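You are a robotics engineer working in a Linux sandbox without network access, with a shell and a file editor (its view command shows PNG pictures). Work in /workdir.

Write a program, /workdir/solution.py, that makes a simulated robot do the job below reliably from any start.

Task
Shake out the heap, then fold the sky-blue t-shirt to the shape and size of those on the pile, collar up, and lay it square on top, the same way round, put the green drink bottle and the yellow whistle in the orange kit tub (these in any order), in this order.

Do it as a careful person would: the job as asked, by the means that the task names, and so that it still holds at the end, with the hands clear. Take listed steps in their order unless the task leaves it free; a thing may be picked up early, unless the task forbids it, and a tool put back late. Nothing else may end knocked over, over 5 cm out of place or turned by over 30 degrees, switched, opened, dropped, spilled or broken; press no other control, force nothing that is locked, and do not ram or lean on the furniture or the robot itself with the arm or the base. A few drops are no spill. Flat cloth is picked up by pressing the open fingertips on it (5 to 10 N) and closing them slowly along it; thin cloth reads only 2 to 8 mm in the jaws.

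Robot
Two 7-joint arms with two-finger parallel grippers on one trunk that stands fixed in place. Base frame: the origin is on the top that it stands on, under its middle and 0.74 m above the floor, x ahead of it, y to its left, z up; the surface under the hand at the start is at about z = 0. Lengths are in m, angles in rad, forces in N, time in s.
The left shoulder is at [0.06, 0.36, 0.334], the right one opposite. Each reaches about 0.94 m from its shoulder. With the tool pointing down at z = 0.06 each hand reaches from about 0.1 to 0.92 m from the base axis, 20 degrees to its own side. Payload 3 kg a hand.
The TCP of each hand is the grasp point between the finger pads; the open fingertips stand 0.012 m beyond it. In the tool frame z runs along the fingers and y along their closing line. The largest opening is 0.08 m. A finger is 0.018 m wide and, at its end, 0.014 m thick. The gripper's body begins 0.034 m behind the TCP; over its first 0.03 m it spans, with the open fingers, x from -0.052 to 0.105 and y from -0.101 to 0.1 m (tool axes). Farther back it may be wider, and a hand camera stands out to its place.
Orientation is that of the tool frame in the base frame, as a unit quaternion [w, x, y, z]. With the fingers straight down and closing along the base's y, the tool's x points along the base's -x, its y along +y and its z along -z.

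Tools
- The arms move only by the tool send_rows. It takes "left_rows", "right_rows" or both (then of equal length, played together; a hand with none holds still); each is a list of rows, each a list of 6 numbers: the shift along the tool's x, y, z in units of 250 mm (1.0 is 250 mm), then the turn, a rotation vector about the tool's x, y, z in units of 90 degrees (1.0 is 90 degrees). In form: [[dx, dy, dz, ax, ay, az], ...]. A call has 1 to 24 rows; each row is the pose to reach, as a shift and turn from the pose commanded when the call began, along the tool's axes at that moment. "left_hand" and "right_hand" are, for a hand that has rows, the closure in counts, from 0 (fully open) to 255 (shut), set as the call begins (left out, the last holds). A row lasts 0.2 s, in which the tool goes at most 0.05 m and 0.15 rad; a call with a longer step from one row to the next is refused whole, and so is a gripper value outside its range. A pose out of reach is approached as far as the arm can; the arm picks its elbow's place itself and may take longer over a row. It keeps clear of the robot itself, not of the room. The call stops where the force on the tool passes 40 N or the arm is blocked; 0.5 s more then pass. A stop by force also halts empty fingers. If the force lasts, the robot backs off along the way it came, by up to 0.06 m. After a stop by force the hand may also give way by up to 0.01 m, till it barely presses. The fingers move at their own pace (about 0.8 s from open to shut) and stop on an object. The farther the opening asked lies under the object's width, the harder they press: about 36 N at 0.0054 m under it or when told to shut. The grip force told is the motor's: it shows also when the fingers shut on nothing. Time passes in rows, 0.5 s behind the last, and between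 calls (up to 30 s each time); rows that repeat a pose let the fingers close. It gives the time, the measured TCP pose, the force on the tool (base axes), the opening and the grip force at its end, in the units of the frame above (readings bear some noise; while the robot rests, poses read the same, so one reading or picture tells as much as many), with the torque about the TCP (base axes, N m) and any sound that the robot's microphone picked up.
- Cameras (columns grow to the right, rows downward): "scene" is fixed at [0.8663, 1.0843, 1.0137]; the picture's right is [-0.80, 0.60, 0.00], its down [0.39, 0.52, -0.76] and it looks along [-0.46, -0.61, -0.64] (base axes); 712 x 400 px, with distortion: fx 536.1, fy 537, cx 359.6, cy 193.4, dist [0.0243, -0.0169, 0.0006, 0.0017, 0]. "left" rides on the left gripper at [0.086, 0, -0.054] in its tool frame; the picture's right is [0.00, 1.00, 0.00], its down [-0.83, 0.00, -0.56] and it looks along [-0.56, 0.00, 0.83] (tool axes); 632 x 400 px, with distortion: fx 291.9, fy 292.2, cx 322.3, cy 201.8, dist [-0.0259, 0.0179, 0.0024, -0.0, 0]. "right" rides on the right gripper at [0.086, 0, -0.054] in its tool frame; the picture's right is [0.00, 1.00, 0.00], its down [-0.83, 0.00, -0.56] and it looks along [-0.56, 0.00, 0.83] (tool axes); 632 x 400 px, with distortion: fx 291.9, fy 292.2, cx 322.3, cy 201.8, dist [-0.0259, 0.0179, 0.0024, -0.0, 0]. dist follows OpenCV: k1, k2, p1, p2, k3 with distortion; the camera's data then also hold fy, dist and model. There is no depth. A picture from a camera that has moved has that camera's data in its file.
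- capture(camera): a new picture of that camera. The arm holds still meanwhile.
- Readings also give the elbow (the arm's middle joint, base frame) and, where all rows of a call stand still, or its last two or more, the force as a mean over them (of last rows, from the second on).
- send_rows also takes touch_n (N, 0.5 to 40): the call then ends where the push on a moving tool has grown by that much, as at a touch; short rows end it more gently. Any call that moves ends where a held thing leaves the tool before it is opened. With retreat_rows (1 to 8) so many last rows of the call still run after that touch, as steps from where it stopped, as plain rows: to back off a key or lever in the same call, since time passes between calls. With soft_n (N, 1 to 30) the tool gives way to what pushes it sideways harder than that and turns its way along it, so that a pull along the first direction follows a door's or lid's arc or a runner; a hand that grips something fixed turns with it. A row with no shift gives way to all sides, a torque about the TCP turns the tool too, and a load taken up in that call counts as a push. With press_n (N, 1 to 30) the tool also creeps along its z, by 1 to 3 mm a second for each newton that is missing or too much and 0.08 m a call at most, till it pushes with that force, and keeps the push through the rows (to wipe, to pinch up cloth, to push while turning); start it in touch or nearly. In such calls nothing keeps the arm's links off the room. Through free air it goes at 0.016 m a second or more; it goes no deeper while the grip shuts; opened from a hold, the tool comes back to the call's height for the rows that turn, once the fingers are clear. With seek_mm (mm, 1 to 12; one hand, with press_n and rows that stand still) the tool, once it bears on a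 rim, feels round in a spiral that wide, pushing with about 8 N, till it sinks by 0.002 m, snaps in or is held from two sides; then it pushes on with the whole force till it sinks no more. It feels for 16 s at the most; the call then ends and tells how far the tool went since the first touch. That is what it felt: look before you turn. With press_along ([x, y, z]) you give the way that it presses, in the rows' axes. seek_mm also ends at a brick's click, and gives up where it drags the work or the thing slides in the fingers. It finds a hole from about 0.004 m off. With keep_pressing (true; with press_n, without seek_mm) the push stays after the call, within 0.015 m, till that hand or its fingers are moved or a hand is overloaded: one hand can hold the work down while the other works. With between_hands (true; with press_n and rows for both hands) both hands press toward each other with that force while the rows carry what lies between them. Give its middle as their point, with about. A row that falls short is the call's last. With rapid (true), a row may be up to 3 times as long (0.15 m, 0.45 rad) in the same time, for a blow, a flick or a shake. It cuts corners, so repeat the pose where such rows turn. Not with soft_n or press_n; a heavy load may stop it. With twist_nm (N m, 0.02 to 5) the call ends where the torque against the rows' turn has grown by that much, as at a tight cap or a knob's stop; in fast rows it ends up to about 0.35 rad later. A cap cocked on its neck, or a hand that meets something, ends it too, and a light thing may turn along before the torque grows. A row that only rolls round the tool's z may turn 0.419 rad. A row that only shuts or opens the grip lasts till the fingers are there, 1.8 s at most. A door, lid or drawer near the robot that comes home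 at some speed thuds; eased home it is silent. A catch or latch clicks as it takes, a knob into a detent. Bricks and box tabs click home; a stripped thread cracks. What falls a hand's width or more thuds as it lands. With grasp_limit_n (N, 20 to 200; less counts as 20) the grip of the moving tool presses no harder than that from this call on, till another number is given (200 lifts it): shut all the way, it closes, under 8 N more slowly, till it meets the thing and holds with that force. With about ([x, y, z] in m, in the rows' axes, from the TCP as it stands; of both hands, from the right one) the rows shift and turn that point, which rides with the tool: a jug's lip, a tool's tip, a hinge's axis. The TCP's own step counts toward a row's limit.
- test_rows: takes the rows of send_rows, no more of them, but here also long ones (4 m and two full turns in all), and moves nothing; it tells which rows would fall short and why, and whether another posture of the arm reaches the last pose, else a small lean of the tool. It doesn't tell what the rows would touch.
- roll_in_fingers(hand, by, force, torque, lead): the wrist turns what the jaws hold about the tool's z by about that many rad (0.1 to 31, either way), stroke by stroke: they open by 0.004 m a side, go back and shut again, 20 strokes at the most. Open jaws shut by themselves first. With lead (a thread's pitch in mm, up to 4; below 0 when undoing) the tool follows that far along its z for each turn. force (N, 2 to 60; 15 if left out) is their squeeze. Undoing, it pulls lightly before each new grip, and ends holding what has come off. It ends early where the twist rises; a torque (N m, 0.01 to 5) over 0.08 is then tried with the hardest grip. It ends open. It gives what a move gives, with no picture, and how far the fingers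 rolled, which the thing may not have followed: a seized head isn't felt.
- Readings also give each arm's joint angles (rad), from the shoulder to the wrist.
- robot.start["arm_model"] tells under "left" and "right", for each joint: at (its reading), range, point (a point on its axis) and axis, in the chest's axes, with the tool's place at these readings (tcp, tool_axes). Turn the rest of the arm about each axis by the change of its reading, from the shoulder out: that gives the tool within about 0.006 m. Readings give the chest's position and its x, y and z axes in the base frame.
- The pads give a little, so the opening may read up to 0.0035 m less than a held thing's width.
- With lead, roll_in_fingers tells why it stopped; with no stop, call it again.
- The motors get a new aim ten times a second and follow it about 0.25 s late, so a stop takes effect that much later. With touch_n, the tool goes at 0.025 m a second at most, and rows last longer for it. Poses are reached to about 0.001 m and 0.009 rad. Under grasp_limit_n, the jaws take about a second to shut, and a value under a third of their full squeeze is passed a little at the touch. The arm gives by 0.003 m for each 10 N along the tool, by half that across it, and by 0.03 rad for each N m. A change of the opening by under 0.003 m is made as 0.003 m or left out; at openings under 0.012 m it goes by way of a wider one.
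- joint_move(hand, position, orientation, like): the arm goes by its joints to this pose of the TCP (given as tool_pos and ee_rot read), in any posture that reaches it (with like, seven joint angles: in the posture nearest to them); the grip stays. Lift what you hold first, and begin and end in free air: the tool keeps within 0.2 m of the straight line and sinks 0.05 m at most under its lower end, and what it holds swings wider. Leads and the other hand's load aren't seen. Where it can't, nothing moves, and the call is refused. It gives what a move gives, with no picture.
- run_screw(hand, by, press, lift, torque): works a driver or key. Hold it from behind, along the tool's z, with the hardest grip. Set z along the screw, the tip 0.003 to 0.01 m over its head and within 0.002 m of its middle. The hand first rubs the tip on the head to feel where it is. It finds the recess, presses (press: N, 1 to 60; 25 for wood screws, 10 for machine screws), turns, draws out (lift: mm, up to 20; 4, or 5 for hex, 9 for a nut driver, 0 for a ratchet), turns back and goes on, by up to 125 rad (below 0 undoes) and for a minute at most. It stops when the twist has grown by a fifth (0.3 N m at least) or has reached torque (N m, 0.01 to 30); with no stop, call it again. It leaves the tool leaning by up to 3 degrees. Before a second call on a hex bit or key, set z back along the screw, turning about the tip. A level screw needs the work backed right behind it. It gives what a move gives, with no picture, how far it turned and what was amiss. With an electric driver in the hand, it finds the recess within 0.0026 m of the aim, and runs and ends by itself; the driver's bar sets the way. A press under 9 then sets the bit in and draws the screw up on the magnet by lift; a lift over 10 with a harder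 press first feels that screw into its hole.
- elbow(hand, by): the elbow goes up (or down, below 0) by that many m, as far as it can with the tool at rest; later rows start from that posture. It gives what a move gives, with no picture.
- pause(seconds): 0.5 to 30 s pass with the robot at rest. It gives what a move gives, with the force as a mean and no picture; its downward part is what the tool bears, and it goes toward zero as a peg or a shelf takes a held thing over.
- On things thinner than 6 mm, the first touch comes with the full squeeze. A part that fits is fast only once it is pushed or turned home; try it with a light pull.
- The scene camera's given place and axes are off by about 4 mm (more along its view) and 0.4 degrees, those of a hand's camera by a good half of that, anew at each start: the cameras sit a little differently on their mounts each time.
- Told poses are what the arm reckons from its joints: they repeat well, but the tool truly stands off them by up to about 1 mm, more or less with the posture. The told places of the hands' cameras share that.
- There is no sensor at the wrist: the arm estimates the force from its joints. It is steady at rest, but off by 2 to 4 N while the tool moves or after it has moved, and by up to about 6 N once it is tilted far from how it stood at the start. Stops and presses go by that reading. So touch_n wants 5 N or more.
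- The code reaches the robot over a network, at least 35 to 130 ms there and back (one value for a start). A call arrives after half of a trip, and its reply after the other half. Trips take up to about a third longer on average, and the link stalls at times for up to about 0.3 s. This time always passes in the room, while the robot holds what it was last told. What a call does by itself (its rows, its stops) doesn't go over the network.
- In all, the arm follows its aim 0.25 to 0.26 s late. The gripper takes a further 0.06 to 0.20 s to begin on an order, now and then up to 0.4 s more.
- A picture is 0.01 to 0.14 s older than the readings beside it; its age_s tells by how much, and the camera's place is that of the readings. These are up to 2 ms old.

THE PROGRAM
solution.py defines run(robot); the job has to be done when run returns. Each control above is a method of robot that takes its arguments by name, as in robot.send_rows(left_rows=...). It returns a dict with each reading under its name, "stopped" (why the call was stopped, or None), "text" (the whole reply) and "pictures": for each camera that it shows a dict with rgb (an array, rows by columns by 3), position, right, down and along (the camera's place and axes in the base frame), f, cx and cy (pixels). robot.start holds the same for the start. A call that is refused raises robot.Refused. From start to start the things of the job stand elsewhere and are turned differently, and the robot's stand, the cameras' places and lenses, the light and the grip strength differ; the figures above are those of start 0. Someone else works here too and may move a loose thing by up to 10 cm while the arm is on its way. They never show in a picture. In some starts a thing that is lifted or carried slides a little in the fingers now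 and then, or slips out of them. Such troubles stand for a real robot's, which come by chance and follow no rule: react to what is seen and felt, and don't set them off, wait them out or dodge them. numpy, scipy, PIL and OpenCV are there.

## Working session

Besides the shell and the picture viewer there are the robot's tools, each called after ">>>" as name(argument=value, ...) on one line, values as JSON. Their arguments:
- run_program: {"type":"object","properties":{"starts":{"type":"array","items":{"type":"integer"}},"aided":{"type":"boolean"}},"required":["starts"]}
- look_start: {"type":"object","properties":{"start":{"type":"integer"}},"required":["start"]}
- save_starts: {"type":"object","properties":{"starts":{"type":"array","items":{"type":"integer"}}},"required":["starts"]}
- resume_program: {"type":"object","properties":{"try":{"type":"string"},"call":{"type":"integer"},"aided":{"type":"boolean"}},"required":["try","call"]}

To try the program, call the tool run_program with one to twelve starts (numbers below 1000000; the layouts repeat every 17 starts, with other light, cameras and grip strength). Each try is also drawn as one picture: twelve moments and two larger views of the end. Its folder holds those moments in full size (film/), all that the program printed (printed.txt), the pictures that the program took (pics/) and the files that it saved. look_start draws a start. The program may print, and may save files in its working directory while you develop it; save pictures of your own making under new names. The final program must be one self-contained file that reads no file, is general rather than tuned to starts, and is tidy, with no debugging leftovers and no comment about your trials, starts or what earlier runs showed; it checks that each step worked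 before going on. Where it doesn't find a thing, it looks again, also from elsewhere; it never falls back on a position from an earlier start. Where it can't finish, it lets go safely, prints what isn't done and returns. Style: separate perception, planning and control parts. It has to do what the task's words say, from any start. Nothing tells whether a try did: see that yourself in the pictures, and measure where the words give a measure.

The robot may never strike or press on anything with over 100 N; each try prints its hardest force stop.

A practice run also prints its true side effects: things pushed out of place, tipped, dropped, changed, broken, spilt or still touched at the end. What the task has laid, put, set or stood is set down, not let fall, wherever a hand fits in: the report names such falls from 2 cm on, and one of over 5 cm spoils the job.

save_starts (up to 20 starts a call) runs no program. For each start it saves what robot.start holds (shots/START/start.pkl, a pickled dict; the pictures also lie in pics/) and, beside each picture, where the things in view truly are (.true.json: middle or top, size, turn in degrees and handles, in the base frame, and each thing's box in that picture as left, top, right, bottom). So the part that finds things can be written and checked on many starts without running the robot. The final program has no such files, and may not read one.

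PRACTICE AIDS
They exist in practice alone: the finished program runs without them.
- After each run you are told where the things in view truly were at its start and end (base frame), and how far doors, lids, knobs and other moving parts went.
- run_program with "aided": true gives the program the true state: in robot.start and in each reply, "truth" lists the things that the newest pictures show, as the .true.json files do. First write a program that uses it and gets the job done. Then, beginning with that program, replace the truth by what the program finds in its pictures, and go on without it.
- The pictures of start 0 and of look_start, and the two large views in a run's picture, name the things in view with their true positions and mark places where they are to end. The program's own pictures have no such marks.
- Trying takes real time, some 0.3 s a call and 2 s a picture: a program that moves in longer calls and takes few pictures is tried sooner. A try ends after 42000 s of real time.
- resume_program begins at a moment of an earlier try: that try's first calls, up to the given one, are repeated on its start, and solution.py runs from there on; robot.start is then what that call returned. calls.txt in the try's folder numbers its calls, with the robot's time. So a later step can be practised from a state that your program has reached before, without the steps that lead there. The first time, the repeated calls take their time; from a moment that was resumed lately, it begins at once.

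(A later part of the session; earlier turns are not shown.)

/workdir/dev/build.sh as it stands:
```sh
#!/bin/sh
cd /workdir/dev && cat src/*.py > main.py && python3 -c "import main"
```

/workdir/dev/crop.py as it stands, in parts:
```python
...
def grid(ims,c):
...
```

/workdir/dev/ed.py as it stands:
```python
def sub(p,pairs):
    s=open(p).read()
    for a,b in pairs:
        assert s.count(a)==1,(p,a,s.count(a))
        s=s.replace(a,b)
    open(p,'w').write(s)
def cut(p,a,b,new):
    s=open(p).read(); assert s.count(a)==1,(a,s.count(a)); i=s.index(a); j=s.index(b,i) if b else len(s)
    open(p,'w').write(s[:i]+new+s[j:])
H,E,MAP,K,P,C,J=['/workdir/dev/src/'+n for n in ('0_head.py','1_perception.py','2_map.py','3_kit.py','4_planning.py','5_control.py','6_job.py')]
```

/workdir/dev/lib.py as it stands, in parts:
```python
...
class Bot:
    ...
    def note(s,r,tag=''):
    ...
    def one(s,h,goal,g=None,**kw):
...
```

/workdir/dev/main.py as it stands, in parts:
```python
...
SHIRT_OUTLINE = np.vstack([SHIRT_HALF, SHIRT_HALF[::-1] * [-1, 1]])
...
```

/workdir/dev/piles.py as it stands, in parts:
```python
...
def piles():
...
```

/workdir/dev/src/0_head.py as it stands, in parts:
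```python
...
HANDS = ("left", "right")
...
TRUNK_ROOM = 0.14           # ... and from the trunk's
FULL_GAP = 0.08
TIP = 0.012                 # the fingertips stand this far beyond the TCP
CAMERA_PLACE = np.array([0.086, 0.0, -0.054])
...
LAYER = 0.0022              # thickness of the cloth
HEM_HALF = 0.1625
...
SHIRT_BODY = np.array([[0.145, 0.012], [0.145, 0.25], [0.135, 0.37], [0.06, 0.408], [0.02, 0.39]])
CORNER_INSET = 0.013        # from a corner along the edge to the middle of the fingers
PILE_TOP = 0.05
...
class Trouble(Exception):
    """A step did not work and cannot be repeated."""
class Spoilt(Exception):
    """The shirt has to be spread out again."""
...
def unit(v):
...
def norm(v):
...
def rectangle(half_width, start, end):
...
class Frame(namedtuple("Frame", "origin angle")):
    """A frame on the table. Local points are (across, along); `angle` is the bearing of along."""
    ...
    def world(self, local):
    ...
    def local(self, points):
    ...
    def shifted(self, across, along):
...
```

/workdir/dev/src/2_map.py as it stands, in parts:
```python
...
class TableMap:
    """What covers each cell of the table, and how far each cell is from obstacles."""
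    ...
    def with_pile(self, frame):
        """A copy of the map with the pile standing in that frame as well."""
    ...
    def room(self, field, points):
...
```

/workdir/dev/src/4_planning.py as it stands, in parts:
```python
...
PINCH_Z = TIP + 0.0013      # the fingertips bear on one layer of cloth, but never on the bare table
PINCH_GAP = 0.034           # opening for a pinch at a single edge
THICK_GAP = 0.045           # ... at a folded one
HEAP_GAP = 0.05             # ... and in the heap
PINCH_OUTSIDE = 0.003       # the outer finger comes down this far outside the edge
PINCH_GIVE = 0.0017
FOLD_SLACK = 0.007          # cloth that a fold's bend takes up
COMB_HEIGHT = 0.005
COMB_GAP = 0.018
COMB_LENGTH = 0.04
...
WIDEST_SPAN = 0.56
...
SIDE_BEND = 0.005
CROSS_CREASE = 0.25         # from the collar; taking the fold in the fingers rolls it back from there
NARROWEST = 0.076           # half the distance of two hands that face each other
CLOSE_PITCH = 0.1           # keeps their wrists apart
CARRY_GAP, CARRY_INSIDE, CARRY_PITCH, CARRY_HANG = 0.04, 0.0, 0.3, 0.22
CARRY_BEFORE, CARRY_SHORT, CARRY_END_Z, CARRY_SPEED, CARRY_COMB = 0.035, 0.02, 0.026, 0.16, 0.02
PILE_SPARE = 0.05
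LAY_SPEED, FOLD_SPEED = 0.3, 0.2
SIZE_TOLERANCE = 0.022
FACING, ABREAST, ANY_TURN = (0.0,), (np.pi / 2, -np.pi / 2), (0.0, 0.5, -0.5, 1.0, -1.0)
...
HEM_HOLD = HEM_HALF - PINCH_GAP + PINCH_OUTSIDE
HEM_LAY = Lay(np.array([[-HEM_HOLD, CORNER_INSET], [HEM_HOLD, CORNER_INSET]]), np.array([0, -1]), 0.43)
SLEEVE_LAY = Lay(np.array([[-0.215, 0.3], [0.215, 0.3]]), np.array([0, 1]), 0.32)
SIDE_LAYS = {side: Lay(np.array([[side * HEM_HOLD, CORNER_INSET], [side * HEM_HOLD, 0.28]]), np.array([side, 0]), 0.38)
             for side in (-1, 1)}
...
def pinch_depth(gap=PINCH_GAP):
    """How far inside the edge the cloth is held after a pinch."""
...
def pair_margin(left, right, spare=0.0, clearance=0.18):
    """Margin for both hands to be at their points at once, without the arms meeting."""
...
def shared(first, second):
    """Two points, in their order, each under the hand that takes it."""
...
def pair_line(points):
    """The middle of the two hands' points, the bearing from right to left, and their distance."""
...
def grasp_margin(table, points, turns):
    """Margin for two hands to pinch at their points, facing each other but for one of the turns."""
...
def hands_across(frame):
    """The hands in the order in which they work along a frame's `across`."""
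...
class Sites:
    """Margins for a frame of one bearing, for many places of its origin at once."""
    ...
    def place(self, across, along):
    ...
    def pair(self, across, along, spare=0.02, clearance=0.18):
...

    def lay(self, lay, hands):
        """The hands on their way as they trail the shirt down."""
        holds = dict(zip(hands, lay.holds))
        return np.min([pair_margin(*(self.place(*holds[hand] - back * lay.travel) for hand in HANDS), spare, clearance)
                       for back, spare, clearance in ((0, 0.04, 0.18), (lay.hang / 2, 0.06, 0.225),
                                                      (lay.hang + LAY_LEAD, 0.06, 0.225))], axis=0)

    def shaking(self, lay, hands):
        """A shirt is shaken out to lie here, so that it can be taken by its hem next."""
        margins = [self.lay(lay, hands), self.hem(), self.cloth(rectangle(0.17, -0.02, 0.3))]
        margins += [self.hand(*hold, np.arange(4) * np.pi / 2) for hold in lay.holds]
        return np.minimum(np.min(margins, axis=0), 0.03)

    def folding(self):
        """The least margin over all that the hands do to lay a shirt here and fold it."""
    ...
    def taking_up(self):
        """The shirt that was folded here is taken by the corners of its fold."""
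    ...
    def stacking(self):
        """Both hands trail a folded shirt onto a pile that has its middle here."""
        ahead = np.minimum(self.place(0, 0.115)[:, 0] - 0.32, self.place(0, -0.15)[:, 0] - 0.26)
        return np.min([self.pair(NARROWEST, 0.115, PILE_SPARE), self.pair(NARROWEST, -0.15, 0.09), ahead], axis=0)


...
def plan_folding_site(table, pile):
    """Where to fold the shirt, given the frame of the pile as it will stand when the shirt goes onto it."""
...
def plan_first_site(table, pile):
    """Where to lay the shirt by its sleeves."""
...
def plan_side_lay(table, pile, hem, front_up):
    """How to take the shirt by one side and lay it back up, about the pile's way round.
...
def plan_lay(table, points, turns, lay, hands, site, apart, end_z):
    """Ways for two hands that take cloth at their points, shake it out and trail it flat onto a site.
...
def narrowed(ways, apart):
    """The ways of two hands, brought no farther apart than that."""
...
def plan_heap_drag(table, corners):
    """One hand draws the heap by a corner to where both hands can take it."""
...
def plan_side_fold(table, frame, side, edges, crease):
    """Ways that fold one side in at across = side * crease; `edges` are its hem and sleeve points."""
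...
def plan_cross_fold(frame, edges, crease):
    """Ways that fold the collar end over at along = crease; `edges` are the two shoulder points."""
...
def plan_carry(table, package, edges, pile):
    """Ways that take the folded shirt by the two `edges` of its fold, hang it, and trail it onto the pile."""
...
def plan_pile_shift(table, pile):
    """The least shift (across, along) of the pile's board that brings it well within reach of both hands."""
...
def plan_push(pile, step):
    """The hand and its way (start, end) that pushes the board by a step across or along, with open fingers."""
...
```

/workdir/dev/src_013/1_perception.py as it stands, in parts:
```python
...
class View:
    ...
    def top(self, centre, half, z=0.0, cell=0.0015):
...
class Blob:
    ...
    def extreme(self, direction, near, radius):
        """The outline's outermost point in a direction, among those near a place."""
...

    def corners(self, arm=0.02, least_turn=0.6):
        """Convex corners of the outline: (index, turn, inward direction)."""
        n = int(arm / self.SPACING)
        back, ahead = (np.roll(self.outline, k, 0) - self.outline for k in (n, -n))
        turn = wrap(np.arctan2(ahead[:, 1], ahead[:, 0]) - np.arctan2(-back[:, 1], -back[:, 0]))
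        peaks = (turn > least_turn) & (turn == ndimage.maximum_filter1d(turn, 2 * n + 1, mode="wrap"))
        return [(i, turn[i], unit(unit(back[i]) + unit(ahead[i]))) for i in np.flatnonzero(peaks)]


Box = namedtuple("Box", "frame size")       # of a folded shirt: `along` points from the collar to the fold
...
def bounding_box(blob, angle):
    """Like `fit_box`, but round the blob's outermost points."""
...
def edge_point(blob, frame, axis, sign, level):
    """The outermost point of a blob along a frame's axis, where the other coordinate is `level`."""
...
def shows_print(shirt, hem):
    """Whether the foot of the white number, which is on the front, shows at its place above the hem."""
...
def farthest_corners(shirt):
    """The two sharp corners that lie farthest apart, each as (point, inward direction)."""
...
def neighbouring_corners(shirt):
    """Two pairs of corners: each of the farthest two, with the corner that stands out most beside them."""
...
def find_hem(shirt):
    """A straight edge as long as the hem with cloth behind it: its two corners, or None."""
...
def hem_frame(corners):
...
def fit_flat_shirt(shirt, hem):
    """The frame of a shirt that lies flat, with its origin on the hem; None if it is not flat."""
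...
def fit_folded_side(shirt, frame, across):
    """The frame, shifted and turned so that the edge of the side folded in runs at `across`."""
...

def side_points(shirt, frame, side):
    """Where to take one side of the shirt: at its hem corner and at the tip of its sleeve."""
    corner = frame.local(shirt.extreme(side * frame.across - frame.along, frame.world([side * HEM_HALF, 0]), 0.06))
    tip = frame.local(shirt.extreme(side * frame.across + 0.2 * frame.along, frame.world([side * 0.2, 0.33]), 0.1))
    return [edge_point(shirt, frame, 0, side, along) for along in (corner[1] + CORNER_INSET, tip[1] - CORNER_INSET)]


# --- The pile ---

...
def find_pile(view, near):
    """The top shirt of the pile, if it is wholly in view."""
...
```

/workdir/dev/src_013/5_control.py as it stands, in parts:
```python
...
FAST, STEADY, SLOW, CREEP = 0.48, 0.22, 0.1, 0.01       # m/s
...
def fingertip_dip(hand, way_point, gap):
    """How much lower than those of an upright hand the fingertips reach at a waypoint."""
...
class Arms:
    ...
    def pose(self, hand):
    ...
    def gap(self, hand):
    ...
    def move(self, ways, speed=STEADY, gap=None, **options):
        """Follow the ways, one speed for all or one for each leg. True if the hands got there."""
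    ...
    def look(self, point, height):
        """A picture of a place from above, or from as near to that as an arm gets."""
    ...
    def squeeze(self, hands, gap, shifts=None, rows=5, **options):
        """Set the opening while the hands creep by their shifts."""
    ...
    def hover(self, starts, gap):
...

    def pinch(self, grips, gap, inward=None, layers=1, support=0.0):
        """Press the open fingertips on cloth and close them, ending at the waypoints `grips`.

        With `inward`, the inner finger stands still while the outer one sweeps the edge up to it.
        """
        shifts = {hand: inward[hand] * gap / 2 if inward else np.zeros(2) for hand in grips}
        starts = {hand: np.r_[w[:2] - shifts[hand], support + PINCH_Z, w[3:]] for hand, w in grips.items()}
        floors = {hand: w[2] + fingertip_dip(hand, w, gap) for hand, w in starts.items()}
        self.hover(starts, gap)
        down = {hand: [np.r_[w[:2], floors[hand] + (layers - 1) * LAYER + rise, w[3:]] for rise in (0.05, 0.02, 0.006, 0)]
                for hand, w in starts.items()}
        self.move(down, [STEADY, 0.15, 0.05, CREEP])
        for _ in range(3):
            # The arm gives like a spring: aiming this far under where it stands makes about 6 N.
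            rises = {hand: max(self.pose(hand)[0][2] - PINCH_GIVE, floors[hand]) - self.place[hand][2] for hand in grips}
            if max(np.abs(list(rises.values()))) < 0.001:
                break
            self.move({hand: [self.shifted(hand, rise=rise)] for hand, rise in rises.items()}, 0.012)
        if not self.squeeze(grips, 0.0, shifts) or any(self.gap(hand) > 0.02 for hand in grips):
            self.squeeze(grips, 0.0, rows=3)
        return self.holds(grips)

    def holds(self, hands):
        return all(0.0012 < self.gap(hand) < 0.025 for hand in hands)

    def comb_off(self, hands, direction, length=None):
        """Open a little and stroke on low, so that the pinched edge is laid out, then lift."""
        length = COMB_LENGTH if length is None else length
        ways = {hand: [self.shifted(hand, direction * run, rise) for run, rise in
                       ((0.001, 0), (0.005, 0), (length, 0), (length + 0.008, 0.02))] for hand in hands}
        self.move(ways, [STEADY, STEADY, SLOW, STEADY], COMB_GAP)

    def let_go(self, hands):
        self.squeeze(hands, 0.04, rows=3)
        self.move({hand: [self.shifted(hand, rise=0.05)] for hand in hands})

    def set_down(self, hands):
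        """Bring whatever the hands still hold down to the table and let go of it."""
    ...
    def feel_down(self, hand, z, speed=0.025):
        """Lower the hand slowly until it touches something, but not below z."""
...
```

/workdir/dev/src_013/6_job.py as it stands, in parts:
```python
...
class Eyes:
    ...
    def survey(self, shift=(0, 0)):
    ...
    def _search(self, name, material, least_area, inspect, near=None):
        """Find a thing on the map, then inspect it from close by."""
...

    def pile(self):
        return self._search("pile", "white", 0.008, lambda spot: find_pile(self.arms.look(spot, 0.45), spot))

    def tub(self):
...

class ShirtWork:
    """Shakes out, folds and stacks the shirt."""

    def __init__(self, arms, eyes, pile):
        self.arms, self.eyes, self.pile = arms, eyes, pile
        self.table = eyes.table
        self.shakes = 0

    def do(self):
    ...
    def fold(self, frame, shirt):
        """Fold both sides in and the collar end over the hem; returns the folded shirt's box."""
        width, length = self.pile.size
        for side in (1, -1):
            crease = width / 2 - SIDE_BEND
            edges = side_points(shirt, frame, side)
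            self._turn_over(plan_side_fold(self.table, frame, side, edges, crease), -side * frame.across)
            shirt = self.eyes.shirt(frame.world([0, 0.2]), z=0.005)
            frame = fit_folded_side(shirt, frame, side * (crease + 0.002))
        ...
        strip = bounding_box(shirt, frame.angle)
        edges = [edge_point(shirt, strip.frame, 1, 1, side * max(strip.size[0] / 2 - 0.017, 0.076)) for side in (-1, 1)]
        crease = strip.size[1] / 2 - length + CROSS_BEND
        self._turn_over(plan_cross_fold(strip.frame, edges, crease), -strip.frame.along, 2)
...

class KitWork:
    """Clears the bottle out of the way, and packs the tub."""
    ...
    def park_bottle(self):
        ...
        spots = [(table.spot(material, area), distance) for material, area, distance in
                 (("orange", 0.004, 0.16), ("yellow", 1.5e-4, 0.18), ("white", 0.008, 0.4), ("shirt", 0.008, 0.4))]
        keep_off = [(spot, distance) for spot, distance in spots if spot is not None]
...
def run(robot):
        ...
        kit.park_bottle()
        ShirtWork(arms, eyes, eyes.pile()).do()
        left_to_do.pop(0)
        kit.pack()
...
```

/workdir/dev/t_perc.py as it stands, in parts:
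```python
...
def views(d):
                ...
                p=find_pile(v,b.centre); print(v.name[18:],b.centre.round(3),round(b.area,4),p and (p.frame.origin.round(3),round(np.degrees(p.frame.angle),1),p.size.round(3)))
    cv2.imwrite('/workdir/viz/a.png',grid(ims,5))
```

```bash
cd /workdir/dev; python3 - <<'EOF'
from ed import *
sub(P,[("PINCH_GIVE = 0.0017\n","LIGHT_GIVE, FIRM_GIVE = 0.0017, 0.003   # the arm gives like a spring: these make about 6 and 10 N\n")])
cut(C,"    def pinch(self","    def holds(self",'''    def pinch(self, grips, gap, inward=None, give=LIGHT_GIVE, support=0.0):
        """Press the open fingertips on cloth and close them, ending at the waypoints `grips`.

        With `inward`, the inner finger stands still while the outer one sweeps the edge up to it.
        """
        shifts = {hand: inward[hand] * gap / 2 if inward else np.zeros(2) for hand in grips}
        starts = {hand: np.r_[w[:2] - shifts[hand], support + PINCH_Z, w[3:]] for hand, w in grips.items()}
        floors = {hand: w[2] + fingertip_dip(hand, w, gap) for hand, w in starts.items()}
        self.hover(starts, gap)
        down = {hand: [np.r_[w[:2], floors[hand] + give - LIGHT_GIVE + rise, w[3:]] for rise in (0.05, 0.02, 0.007, 0)]
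                for hand, w in starts.items()}
        self.move(down, [STEADY, 0.15, 0.05, CREEP])
        for _ in range(3):
            rises = {hand: max(self.pose(hand)[0][2] - give, floors[hand]) - self.place[hand][2] for hand in grips}
            if max(np.abs(list(rises.values()))) < 0.001:
                break
            self.move({hand: [self.shifted(hand, rise=rise)] for hand, rise in rises.items()}, 0.012)
        if not self.squeeze(grips, 0.0, shifts) or any(self.gap(hand) > 0.02 for hand in grips):
            self.squeeze(grips, 0.0, rows=3)
        return self.holds(grips)

''')
cut(C,"    def comb_off(self","    def let_go(self",'''    def comb_off(self, directions, length=COMB_LENGTH):
        """Open a little and stroke on low, so that the pinched edge is laid out, then lift."""
        ways = {hand: [self.shifted(hand, direction * run, rise) for run, rise in
                       ((0.001, 0), (0.005, 0), (length, 0), (length + 0.008, 0.02))] for hand, direction in directions.items()}
        self.move(ways, [STEADY, STEADY, SLOW, STEADY], COMB_GAP)

''')
s=open(C).read()
s+='''
    def push(self, hand, way):
        """Come down with open fingers where the way starts and push along it. False if something was in the way."""
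        start, end = way
        self.hover({hand: start}, FULL_GAP)
        pushed = not self.feel_down(hand, start[2]) and self.move({hand: [end]}, 0.06)
        back = unit(start[:2] - end[:2])
        self.move({hand: [self.shifted(hand, 0.008 * back, 0.004), self.shifted(hand, 0.012 * back, 0.1)]})
        return pushed
'''
open(C,'w').write(s)

cut(J,"class ShirtWork:","class KitWork:",'''class PileWork:
    """Pushes the pile's board within reach of both hands, and back to where it stood."""

    def __init__(self, arms, eyes):
        self.arms, self.eyes = arms, eyes
        self.box, self.steps = eyes.pile(), []

    def working_frame(self):
        return self.box.frame.shifted(*plan_pile_shift(self.eyes.table, self.box.frame))

    def bring(self):
        for _ in range(5):
            self.box = self.eyes.pile(self.box.frame.origin)
            shift = plan_pile_shift(self.eyes.table, self.box.frame)
            if not shift.any():
                return self.box
            self._push(shift * ([0, 1] if shift[1] else [1, 0]), self.steps.append)
        raise Trouble("the pile does not come within reach of both hands")

    def put_back(self):
        for _ in range(len(self.steps) + 2):
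            if self.steps:
                self._push(-self.steps[-1], lambda step: self.steps.pop())
        if self.steps:
            raise Trouble("the pile's board cannot be pushed back")

    def _push(self, step, note):
        if self.arms.push(*plan_push(self.box.frame, step)):
            self.box = Box(self.box.frame.shifted(*step), self.box.size)
            note(step)


class ShirtWork:
    """Shakes out, folds and stacks the shirt."""

    def __init__(self, arms, eyes, pile):
        self.arms, self.eyes, self.pile = arms, eyes, pile
        self.table = eyes.table
        self.way_round = pile.working_frame()
        self.site = plan_folding_site(self.table, self.way_round)
        self.shakes = 0

    def do(self):
        for _ in range(3):
            try:
                return self.stack(self.fold(*self.spread()))
            except Spoilt as spoilt:
                print("Spreading the shirt out again:", spoilt)
                self.eyes.survey()
        raise Trouble("the shirt does not come out neatly")

    # --- Spreading ---

    def spread(self):
        """Get the shirt to lie flat, back up, on the folding site."""
        near = None
        for _ in range(12):
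            shirt = self.eyes.shirt(near, 0.66 if self.shakes else 0.45)
            corners, near = find_hem(shirt) if self.shakes else None, None
            if corners is not None:
                front_up = shows_print(shirt, hem_frame(corners))
                if not front_up:
                    frame = fit_flat_shirt(shirt, hem_frame(corners))
                    if frame is not None and np.abs(frame.world(SHIRT_BODY) - self.site.world(SHIRT_BODY)).max() < 0.035:
                        return frame, shirt
                    near = self._lay_by_hem(corners)
                if near is None:
                    near = self._lay_by_side(shirt, corners, front_up)
            if near is None:
                near = self._shake_out(shirt)
        raise Trouble("the shirt does not come to lie flat")

    def _shake_out(self, shirt):
        """Shake the shirt out by two of its corners; returns where it then lies."""
        for corners in neighbouring_corners(shirt) * (self.shakes % 2) + [farthest_corners(shirt)]:
            points = shared(*(corner + 0.03 * inward for corner, inward in corners))
            if grasp_margin(self.table, points, ANY_TURN) > 0:
                break
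        else:
            return self._drag(corners)
        site = plan_first_site(self.table, self.way_round)
        apart = min(pair_line(points)[2], 0.4), WIDEST_SPAN
        stages = plan_lay(self.table, points, ANY_TURN, SLEEVE_LAY, hands_across(site), site, apart, 0.03)
        if not self._pinch_both(stages[0], HEAP_GAP):
            return shirt.centre
        self._hang_and_lay(*stages[1:])
        self.arms.let_go(HANDS)
        self.shakes += 1
        return site.world([0, 0.16])

    def _drag(self, corners):
        hand, way = plan_heap_drag(self.table, corners)
        held = self.arms.pinch({hand: way[0]}, HEAP_GAP) and self.arms.move({hand: way[1:]})
        self.arms.let_go([hand])
        return way[-4 if held else 0][:2]

    def _lay_by_hem(self, corners):
        """Lay the shirt on the folding site by its hem; returns where it then lies, or None if out of reach."""
        hem, hands = hem_frame(corners), hands_across(self.site)
        sides = dict(zip(hands, (-1, 1)))
        points = {hand: corner + CORNER_INSET * hem.along - sides[hand] * pinch_depth() * hem.across
                  for hand, corner in zip(hands, corners)}
        if grasp_margin(self.table, points, ABREAST) < -0.02:
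            return None
        apart = max(pair_line(points)[2], 2 * HEM_HOLD - 0.012)
        stages = plan_lay(self.table, points, ABREAST, HEM_LAY, hands, self.site, (apart, apart), TIP + COMB_HEIGHT + LAYER)
        if not self._pinch_both(stages[0], PINCH_GAP, {hand: -side * hem.across for hand, side in sides.items()}):
            return hem.world([0, 0.2])
        self._hang_and_lay(*stages[1:])
        self.arms.comb_off({hand: side * self.site.across for hand, side in sides.items()})
        return self.site.world([0, 0.2])

    def _lay_by_side(self, shirt, corners, front_up):
        """Turn the shirt over or round by one side; returns where it then lies, or None if out of reach."""
        hem = hem_frame(corners)
        plan = plan_side_lay(self.table, self.way_round, hem, front_up)
        if plan is None:
            return None
        side, hands, lay, site = plan
        corner, armpit = corners[(side + 1) // 2], hem.world(SIDE_LAYS[side].holds[1])
        points = dict(zip(hands, (corner + CORNER_INSET * hem.along - side * pinch_depth() * hem.across,
                                  shirt.nearest_inside(armpit, 0.015))))
        apart = pair_line(points)[2]
        stages = plan_lay(self.table, points, FACING + (np.pi,), lay, hands, site, (apart, apart), TIP + COMB_HEIGHT + LAYER)
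        if not self._pinch_both(stages[0], PINCH_GAP, dict.fromkeys(hands, -side * hem.across)):
            return hem.world([0, 0.2])
        self._hang_and_lay(*stages[1:])
        self.arms.comb_off(dict.fromkeys(hands, site.world(lay.travel) - site.origin))
        return site.world([0, 0.18])

    def _pinch_both(self, ways, *how):
        """Both hands take cloth where their ways begin, or neither does."""
        if self.arms.pinch({hand: way[0] for hand, way in ways.items()}, *how):
            return True
        self.arms.let_go(HANDS)
        return False

    def _hang_and_lay(self, lift, stretch, lay):
        """Lift the held shirt, draw it taut, shake it and lay it; what has slipped is trailed down too."""
        arms = self.arms
        lifted = arms.move(lift, FAST) and arms.holds(HANDS)
        if lifted and norm(stretch["left"][0] - lift["left"][-1]) > 0.005:
            arms.move(stretch, 0.025, touch_n=6)
            lay = narrowed(lay, norm(arms.place["left"][:2] - arms.place["right"][:2]) - 0.018)
        else:
            lay = narrowed(lay, norm(lift["left"][-1][:2] - lift["right"][-1][:2]))
        if not (lifted and arms.move(lay, [FAST] * 5 + [LAY_SPEED, STEADY])):
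            if not arms.move({hand: way[-2:] for hand, way in lay.items()}):
                arms.set_down(HANDS)

    # --- Folding ---

    def fold(self, frame, shirt):
        """Fold both sides in and the collar end over the hem; returns the folded shirt's box."""
        width = self.pile.box.size[0]
        for side in (1, -1):
            crease = width / 2 - SIDE_BEND
            ways = plan_side_fold(self.table, frame, side, side_points(self.table, shirt, frame, side), crease)
            self._turn_over(ways, PINCH_GAP, -side * frame.across, LIGHT_GIVE)
            self.arms.comb_off(dict.fromkeys(HANDS, -side * frame.across))
            shirt = self.eyes.shirt(frame.world([0, 0.2]), z=0.005)
            frame = fit_folded_side(shirt, frame, side * (crease + 0.002))
            if frame is None or np.percentile(side * frame.local(shirt.points)[:, 0], 99.8) > crease + 0.025:
                raise Spoilt("a side is not folded in")
        strip = bounding_box(shirt, frame.angle)
        crease = CROSS_CREASE and strip.size[1] / 2 - CROSS_CREASE
        self._turn_over(plan_cross_fold(strip.frame, end_points(shirt, strip), crease), THICK_GAP, -strip.frame.along, FIRM_GIVE)
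        self.arms.let_go(HANDS)
        return strip.frame.shifted(0, crease - CROSS_CREASE / 2)

    def _turn_over(self, ways, gap, direction, give):
        if not any(self._pinch_both(ways, gap, dict.fromkeys(ways, direction), give) for _ in range(2)):
            raise Spoilt("an edge does not come into the fingers")
        if not self.arms.move({hand: way[1:] for hand, way in ways.items()}, FOLD_SPEED):
            self.arms.set_down(ways)
            raise Spoilt("an edge has slipped out of the fingers")

    # --- Stacking ---

    def stack(self, frame):
        """Hang the folded shirt by the corners of its fold and trail it down on the pile."""
        pile = self.pile.bring()
        shirt = self.eyes.shirt(frame.origin, 0.42, 0.008)
        package = bounding_box(shirt, frame.angle)
        if np.abs(package.size - [pile.size[0], CROSS_CREASE - 0.01]).max() > SIZE_TOLERANCE + 0.01:
            raise Spoilt("the folded shirt is not of the pile's size")
        ways = plan_carry(self.table, package.frame, np.array(end_points(shirt, package)), pile)
        inward = None if CARRY_INSIDE else dict.fromkeys(HANDS, -package.frame.along)
        if not self._pinch_both(ways, CARRY_GAP, inward, FIRM_GIVE):
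            raise Spoilt("the fold does not come into the fingers")
        if not self.arms.move({hand: way[1:] for hand, way in ways.items()}, [0.15] + [STEADY] * 4 + [0.15, CARRY_SPEED, 0.08]):
            self.arms.set_down(HANDS)
        elif CARRY_COMB:
            self.arms.comb_off(dict.fromkeys(HANDS, pile.frame.along), CARRY_COMB)
        else:
            self.arms.let_go(HANDS)
        return bounding_box(self.eyes.shirt(pile.frame.origin, 0.45, PILE_TOP + 0.005), pile.frame.angle)


''')
sub(J,[('''    def pile(self):
        return self._search("pile", "white", 0.008, lambda spot: find_pile(self.arms.look(spot, 0.45), spot))
''','''    def pile(self, near=None):
        return self._search("pile", "white", 0.008, lambda spot: find_pile(self.arms.look(spot, 0.45), spot), near)
'''),("crease = CROSS_CREASE and strip.size","crease = strip.size"),
('''        ShirtWork(arms, eyes, eyes.pile()).do()
''','''        pile = PileWork(arms, eyes)
        ShirtWork(arms, eyes, pile).do()
        pile.put_back()
'''),('("white", 0.008, 0.4)','("white", 0.008, 0.6)')])
cut(E,"def side_points(","# --- The pile ---",'''def side_points(table, shirt, frame, side):
    """Where to take one side of the shirt: at its hem corner, and at the tip of its sleeve or as near as there is room."""
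    corner = frame.local(shirt.extreme(side * frame.across - frame.along, frame.world([side * HEM_HALF, 0]), 0.06))
    tip = frame.local(shirt.extreme(side * frame.across + 0.2 * frame.along, frame.world([side * 0.2, 0.33]), 0.1))
    hem, sleeve = (edge_point(shirt, frame, 0, side, along) for along in (corner[1] + CORNER_INSET, tip[1] - CORNER_INSET))
    inward = sleeve - side * np.linspace(0, 0.04, 9)[:, None] * frame.across
    return hem, inward[np.argmax(np.minimum(table.room(table.finger_room, inward), 0.02))]


def end_points(shirt, box):
    """Where two hands take the far end of a shirt whose sides are folded in."""
    return [edge_point(shirt, box.frame, 1, 1, side * max(box.size[0] / 2 - 0.017, NARROWEST)) for side in (-1, 1)]


''')
sub(E,[('''    def corners(self, arm=0.02''','''    def nearest_inside(self, point, depth):
        """The point nearest to a place, among those that lie at least that far inside the outline."""
        inner = self.top.xy[ndimage.distance_transform_edt(self.patch) * self.top.cell >= depth]
        return inner[np.argmin(np.linalg.norm(inner - point, axis=1))]

    def corners(self, arm=0.02''')])
sub(P,[("NARROWEST = 0.076           # half the distance of two hands that face each other\nCLOSE_PITCH = 0.1           # keeps their wrists apart","CLOSE_PITCH = 0.1           # keeps the wrists of two facing hands apart")])
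sub(H,[("FULL_GAP = 0.08\n","NARROWEST = 0.076           # half the least distance of two hands that face each other\nFULL_GAP = 0.08\n")])
EOF
sh build.sh; cat mock.py; sed -n 1,30p t_perc.py; ls -d ../runs/*_start* | sed 's/.*runs.//' | tr '\n' ' '
```

```text
"""Kinematic stand-in for the robot: checks step sizes and reach only."""
import sys,os,pickle,json; sys.path.insert(0,'/workdir/dev')
from lib import *
from kin import Kin
class Refused(Exception): pass
class Mock:
    Refused=Refused
    def __init__(s,k):
        s.start=pickle.load(open(f'/workdir/shots/{k}/start.pkl','rb')); s.truth=json.load(open(f'/workdir/shots/{k}/pics/000_scene.true.json'))['things']
        s.start['truth']=s.truth; s.t=0; s.K={h:Kin(s.start['arm_model'][h]) for h in ('left','right')}; s.q={h:s.K[h].at.copy() for h in s.K}
        s.P={h:s.K[h].fk(s.q[h])[:2] for h in s.K}; s.bad=[]; s.n=0
    def reply(s):
        r={'stopped':None,'text':'','t':round(s.t,1),'truth':s.truth,'pictures':s.start['pictures']}
        for h in s.K:
            q=Rot.from_matrix(s.P[h][1]).as_quat(); r.update({h+'_tool_pos':list(np.round(s.P[h][0],4).tolist()),h+'_ee_rot':[q[3],*q[:3]],h+'_force':[0,0,0],h+'_joint angles':list(s.q[h]),h+'_finger_gap':0.004})
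        return r
    def send_rows(s,rapid=False,**kw):
        s.n+=1
        for h in s.K:
            rows=kw.get(h+'_rows')
            if rows is None: continue
            assert 1<=len(rows)<=24
            p0,R0=s.P[h]; n=len(rows)
            for i,r in enumerate(rows):
                p=p0+R0@A(r[:3])*0.25; R=R0@Rot.from_rotvec(A(r[3:])*np.pi/2).as_matrix(); f=3 if rapid else 1
                assert np.linalg.norm(p-s.P[h][0])<=0.05*f and Rot.from_matrix(R.T@s.P[h][1]).magnitude()<=0.15*f,(s.n,h,i)
                s.q[h],e,a=s.K[h].ik(p,R,s.q[h]); s.P[h]=(p,R)
                rad=np.linalg.norm((p-SH[h])[:2])
                if e>0.002 or a>0.02: s.bad.append((s.n,h,i,np.round(p,2).tolist(),round(e,3),round(a,2),round(rad,2)))
        s.t+=0.2*n+0.6
        return s.reply()
    def capture(s,camera): return s.reply()
    def pause(s,seconds): s.t+=seconds; return s.reply()
import sys,glob; sys.path.insert(0,'/workdir/dev')
from lib import load,ortho,json
from crop import grid
from sheet import hand_pics
from main import *
def canvas(v,c,half,px=360,z=0.003):
    t=v.top(c,half,z,2*half/px); uv=v.project(np.dstack([t.xy,np.full(t.xy.shape[:2],z)])).astype(np.float32)
    im=np.clip(cv2.remap(v.rgb,uv,None,cv2.INTER_LINEAR),0,255).astype(np.uint8)[:,:,::-1].copy()
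    return im,lambda p:np.int32(np.round((np.asarray(p)[...,:2]-t.corner)/t.cell)[...,::-1])
def views(d):
    cast={}; out=[]
    for f in hand_pics(d):
        h=f.split('_')[-1]; v=View(load(f),cast.get(h)); cast[h]=v.cast; v.name=f; out.append(v)
    return out
if __name__=='__main__':
    ims=[];P=[]
    for d in sorted(glob.glob('/workdir/runs/005_*')):
        V=views(d)
        for v in V[2:-1]:
            s=find_shirt(v,v.origin[:2]); im,px=canvas(v,s.centre,0.3,300)
            cv2.polylines(im,[px(s.outline)],True,(255,255,255),1)
            for p,n in farthest_corners(s): cv2.line(im,px(p),px(p+n*0.03),(0,0,255),2)
            h=find_hem(s)
            if h: cv2.line(im,px(h[0]),px(h[1]),(0,255,255),1); cv2.circle(im,px(h[0]),4,(0,255,255))
            cv2.putText(im,v.name[18:].replace('/pics','')+' print=%d'%shows_print(s),(4,12),0,0.4,(0,255,255),1); ims.append(im)
        for v in V[:2]:
            s=find_shirt(v,v.origin[:2])
            if s and s.whole and len(ims)%3==0:
                im,px=canvas(v,s.centre,0.2,300)
                for p,n in farthest_corners(s): cv2.line(im,px(p),px(p+n*0.02),(0,0,255),2)
002_start2 003_start16 003_start2 004_start101 004_start118 004_start135 004_start152 004_start16 004_start169 004_start186 004_start203 004_start33 004_start50 004_start67 004_start84 005_start0 005_start10 005_start11 005_start13 005_start15 005_start16 005_start2 005_start3 005_start5 005_start6 005_start7 005_start8 006_start2 007_start7 008_start0 008_start1 008_start10 008_start11 008_start12 008_start13 008_start14 008_start15 008_start16 008_start2 008_start4 008_start9 009_start0 009_start1 009_start10 009_start12 009_start13 009_start15 009_start2 009_start9 010_start1 010_start10 010_start12 010_start13 010_start14 010_start16 010_start2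 010_start3 010_start5 010_start6 010_start7 010_start8 011_start13 011_start2 011_start5 011_start6 011_start7 012_start1 012_start2 012_start3 012_start5 013_start0 013_start1 013_start10 013_start11 013_start15 013_start2 013_start3 013_start4 013_start5 013_start6 013_start7 013_start9 014_start0 014_start12 014_start13 014_start14 014_start15 014_start16 014_start2 014_start3 014_start6 014_start8 015_start0 015_start12 015_start15 015_start2 015_start3 015_start6 015_start8 
```

```bash
cd /workdir/dev; cat > t_plan.py <<'EOF'
from t_perc import *
from piles import piles
import time
RUNS={k:'013' for k in (0,1,2,3,4,5,6,7,9,10,11,15)}; RUNS.update({k:'010' for k in (8,12,13,14,16)})
def parked_views(k):
    V=views(f'/workdir/runs/{RUNS[k]}_start{k}')
    S=[v for v in V if abs(v.origin[2]-0.62)<0.01 and abs(v.origin[0]-0.33)<0.01]
    return S[2:4] if len(S)>=4 else S[:2]
def parked_map(k): return TableMap(parked_views(k))
if __name__=='__main__':
  ims=[]; PL=piles()
  for k in (list(map(int,sys.argv[1:])) or sorted(RUNS)):
    M=parked_map(k); pile=Frame(*PL[k]); t0=time.time()
    im=cv2.applyColorMap((M.kind*28).astype(np.uint8),cv2.COLORMAP_TURBO); im[M.cloth_room<0]//=2; im[M.hand_room<0]=(im[M.hand_room<0]//2+[0,0,120])
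    def draw(F,P,col): cv2.polylines(im,[np.int32((F.world(P)-M.xy[0,0])/M.CELL)[:,::-1]],True,col,1)
    sh=plan_pile_shift(M,pile); W=pile.shifted(*sh); draw(W,rectangle(.105,-.125,.125),(255,0,255))
    F=plan_folding_site(M,W); draw(F,SHIRT_OUTLINE,(255,255,255)); one=lambda F,T=M:Sites(T,F.angle,F.origin[None]); mm=lambda x:round(float(x[0])*1000)
    G=plan_first_site(M,W); draw(G,rectangle(.16,0,.3),(0,255,255))
    out='%d shift %s m=%d | fold %s %.0f m=%d up=%d | first %s %.0f m=%d'%(k,sh.round(2),mm(one(W).stacking()),F.origin.round(2),np.degrees(F.angle),mm(one(F).folding()),mm(one(F,M.with_pile(W)).taking_up()),G.origin.round(2),np.degrees(G.angle),mm(one(G).shaking(SLEEVE_LAY,hands_across(G))))
    t1=time.time(); p=plan_side_lay(M,W,G,True)
    if p:
        side,hands,lay,S=p; draw(S,rectangle(.16,0,.3),(0,0,0))
        out+=' | side %d %s g=%d %s %.0f m=%d'%(side,hands[0],1000*grasp_margin(M,dict(zip(hands,G.world(SIDE_LAYS[side].holds))),FACING+(np.pi,)),S.origin.round(2),np.degrees(S.angle),mm(one(S).shaking(lay,hands)))
    print(out,'cpu %.1f %.1f'%(t1-t0,time.time()-t1),flush=True); im=im[20:215,50:370].copy(); cv2.putText(im,str(k),(4,16),0,0.6,(255,255,255),2); ims.append(im)
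  cv2.imwrite('/workdir/viz/a.png',grid(ims,5))
EOF
python3 t_plan.py
```

```text
0 shift [-0.25 -0.43] m=0 | fold [0.66 0.15] -142 m=-20 up=-20 | first [0.62 0.04] -180 m=30 | side 1 right g=9 [ 0.54 -0.09] 120 m=16 cpu 1.2 0.8
1 shift [-0.11  0.  ] m=0 | fold [ 0.22 -0.06] 38 m=14 up=23 | first [0.34 0.14] -15 m=30 | side 1 left g=9 [0.38 0.14] -52 m=30 cpu 1.1 0.7
2 shift [-0.25  0.  ] m=-8 | fold [0.22 0.09] -38 m=5 up=8 | first [ 0.37 -0.14] 0 m=30 cpu 1.2 0.0
3 shift [-0.25  0.  ] m=-2 | fold [0.25 0.14] -30 m=-5 up=-5 | first [ 0.41 -0.03] 0 m=30 | side 1 right g=-7 [ 0.34 -0.1 ] 60 m=30 cpu 1.2 0.4
4 shift [-0.18  0.  ] m=1 | fold [0.22 0.04] -30 m=27 up=46 | first [0.35 0.02] -15 m=30 | side -1 left g=34 [0.25 0.1 ] -38 m=30 cpu 1.2 0.4
5 shift [-0.09  0.  ] m=1 | fold [ 0.23 -0.05] 15 m=12 up=19 | first [ 0.29 -0.09] 22 m=30 | side 1 right g=60 [ 0.34 -0.06] 52 m=30 cpu 1.2 0.7
6 shift [-0.25  0.  ] m=1 | fold [0.25 0.09] -30 m=12 up=15 | first [ 0.35 -0.12] 7 m=30 | side 1 right g=-9 [ 0.32 -0.12] 60 m=30 cpu 1.2 0.8
7 shift [-0.09  0.  ] m=0 | fold [ 0.22 -0.05] 30 m=24 up=19 | first [0.33 0.11] -15 m=30 | side -1 left g=32 [0.3  0.15] -45 m=30 cpu 1.2 0.8
8 shift [-0.19  0.  ] m=1 | fold [0.21 0.07] -30 m=13 up=15 | first [0.29 0.06] -30 m=28 | side -1 left g=63 [0.25 0.1 ] -38 m=30 cpu 1.3 0.8
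9 shift [-0.06  0.  ] m=0 | fold [ 0.23 -0.09] 30 m=12 up=23 | first [0.28 0.1 ] -22 m=27 | side -1 left g=46 [0.28 0.13] -38 m=30 cpu 1.3 0.8
10 shift [-0.19  0.  ] m=0 | fold [0.21 0.04] -30 m=19 up=22 | first [ 0.35 -0.02] -7 m=15 | side -1 left g=7 [0.24 0.04] -38 m=30 cpu 1.3 0.8
11 shift [-0.11  0.  ] m=-1 | fold [0.25 0.09] -22 m=15 up=44 | first [0.29 0.06] -15 m=20 | side -1 left g=52 [0.27 0.1 ] -30 m=30 cpu 1.2 0.8
12 shift [-0.25  0.17] m=-17 | fold [0.24 0.03] -30 m=23 up=31 | first [ 0.39 -0.11] 0 m=30 cpu 1.3 0.0
13 shift [-0.21  0.  ] m=1 | fold [0.25 0.11] -30 m=6 up=6 | first [ 0.41 -0.02] 0 m=30 | side 1 right g=-7 [ 0.34 -0.1 ] 60 m=30 cpu 1.4 0.9
14 shift [-0.17  0.  ] m=1 | fold [0.26 0.1 ] -22 m=15 up=25 | first [0.29 0.12] -22 m=30 | side -1 left g=47 [0.3  0.16] -45 m=30 cpu 1.3 0.8
15 shift [-0.25 -0.45] m=-8 | fold [ 0.6  -0.09] 142 m=-13 up=-10 | first [0.62 0.04] -180 m=30 | side 1 right g=9 [ 0.5  -0.07] 120 m=30 cpu 1.3 0.9
16 shift [-0.11  0.  ] m=-1 | fold [0.28 0.11] -30 m=5 up=34 | first [0.39 0.  ] -7 m=30 | side -1 left g=7 [0.27 0.1 ] -30 m=30 cpu 1.3 0.4
```

```bash
cd /workdir/dev; python3 - <<'EOF'
from ed import *
sub(P,[('''    def lay(self, lay, hands):''','''    def side(self):
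        """Two hands at the hem corner and the armpit of the side that is the easier to take."""
        margins = []
        for lay in SIDE_LAYS.values():
            corner, armpit = (self.place(*hold) for hold in lay.holds)
            margins.append(np.min([np.maximum(pair_margin(corner, armpit), pair_margin(armpit, corner))]
                                  + [self.hand(*hold, [0, np.pi]) for hold in lay.holds], axis=0))
        return np.max(margins, axis=0)

    def lay(self, lay, hands):'''),
('''so that it can be taken by its hem next."""
        margins = [self.lay(lay, hands), self.hem(), self.cloth''','''so that it can be taken by its hem or by a side next."""
        margins = [self.lay(lay, hands), self.hem(), self.side(), self.cloth'''),
("self.pair(NARROWEST, 0.115, PILE_SPARE), self.pair(NARROWEST, -0.15, 0.09), ahead]","self.pair(NARROWEST, 0.115, PILE_SPARE, 0.1), self.pair(NARROWEST, -0.15, 0.09, 0.1), ahead]")])
EOF
sh build.sh; python3 t_plan.py
```

```text
0 shift [-0.16 -0.33] m=3 | fold [0.63 0.22] -135 m=-17 up=10 | first [ 0.61 -0.01] -172 m=30 | side -1 left g=29 [0.52 0.25] -128 m=30 cpu 1.7 0.8
1 shift [0. 0.] m=8 | fold [ 0.22 -0.06] 30 m=21 up=46 | first [ 0.3  -0.05] 30 m=30 | side 1 right g=56 [ 0.34 -0.06] 52 m=30 cpu 1.5 1.4
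2 shift [-0.08  0.  ] m=3 | fold [0.27 0.04] -30 m=20 up=54 | first [0.29 0.04] -30 m=20 | side -1 left g=52 [0.26 0.05] -38 m=30 cpu 1.5 1.4
3 shift [0. 0.] m=-8 | fold [0.22 0.07] -30 m=18 up=43 | first [0.29 0.07] -30 m=26 | side -1 left g=62 [0.26 0.09] -30 m=30 cpu 1.5 1.4
4 shift [-0.15  0.  ] m=4 | fold [0.24 0.03] -30 m=27 up=47 | first [0.35 0.02] -15 m=30 | side -1 left g=34 [0.25 0.1 ] -38 m=30 cpu 1.5 0.7
5 shift [ 0.   -0.08] m=4 | fold [ 0.27 -0.09] 22 m=20 up=45 | first [ 0.29 -0.09] 22 m=30 | side 1 right g=60 [ 0.34 -0.06] 52 m=30 cpu 1.6 2.0
6 shift [-0.12  0.  ] m=3 | fold [0.24 0.03] -30 m=27 up=56 | first [ 0.3  -0.21] 22 m=30 | side -1 right g=53 [ 0.36 -0.19] 45 m=30 cpu 1.5 1.4
7 shift [0. 0.] m=32 | fold [ 0.25 -0.06] 22 m=28 up=53 | first [0.3  0.15] -22 m=30 | side -1 left g=46 [0.3  0.15] -45 m=30 cpu 1.5 1.5
8 shift [-0.05  0.  ] m=2 | fold [0.29 0.07] -22 m=13 up=47 | first [0.29 0.06] -30 m=28 | side -1 left g=63 [0.25 0.1 ] -38 m=30 cpu 1.5 1.3
9 shift [-0.06  0.  ] m=0 | fold [ 0.23 -0.09] 30 m=12 up=23 | first [0.28 0.1 ] -22 m=27 | side -1 left g=46 [0.28 0.13] -38 m=30 cpu 1.5 1.5
10 shift [-0.13  0.  ] m=3 | fold [0.21 0.04] -30 m=19 up=52 | first [ 0.35 -0.01] -7 m=10 | side -1 left g=10 [0.24 0.04] -38 m=30 cpu 1.8 1.7
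11 shift [-0.06  0.  ] m=2 | fold [0.25 0.09] -22 m=15 up=44 | first [0.29 0.06] -15 m=20 | side -1 left g=52 [0.27 0.1 ] -30 m=30 cpu 1.6 1.4
12 shift [-0.13  0.  ] m=1 | fold [0.26 0.03] -30 m=30 up=57 | first [ 0.3  -0.23] 22 m=30 | side -1 right g=56 [ 0.36 -0.19] 45 m=30 cpu 1.7 1.5
13 shift [-0.04  0.  ] m=1 | fold [0.22 0.07] -30 m=18 up=43 | first [0.27 0.06] -22 m=24 | side -1 left g=52 [0.26 0.1 ] -30 m=30 cpu 2.2 1.6
14 shift [-0.03  0.  ] m=4 | fold [ 0.28 -0.06] 22 m=27 up=55 | first [0.29 0.12] -22 m=30 | side -1 left g=47 [0.3  0.16] -45 m=30 cpu 1.7 1.5
15 shift [-0.18 -0.38] m=0 | fold [0.59 0.17] -142 m=-5 up=5 | first [0.6  0.03] 172 m=30 | side 1 right g=36 [ 0.5  -0.07] 120 m=30 cpu 1.5 0.7
16 shift [ 0.   -0.09] m=2 | fold [0.28 0.11] -30 m=5 up=34 | first [0.36 0.03] -15 m=30 | side -1 left g=36 [0.27 0.1 ] -30 m=30 cpu 1.5 0.9
```

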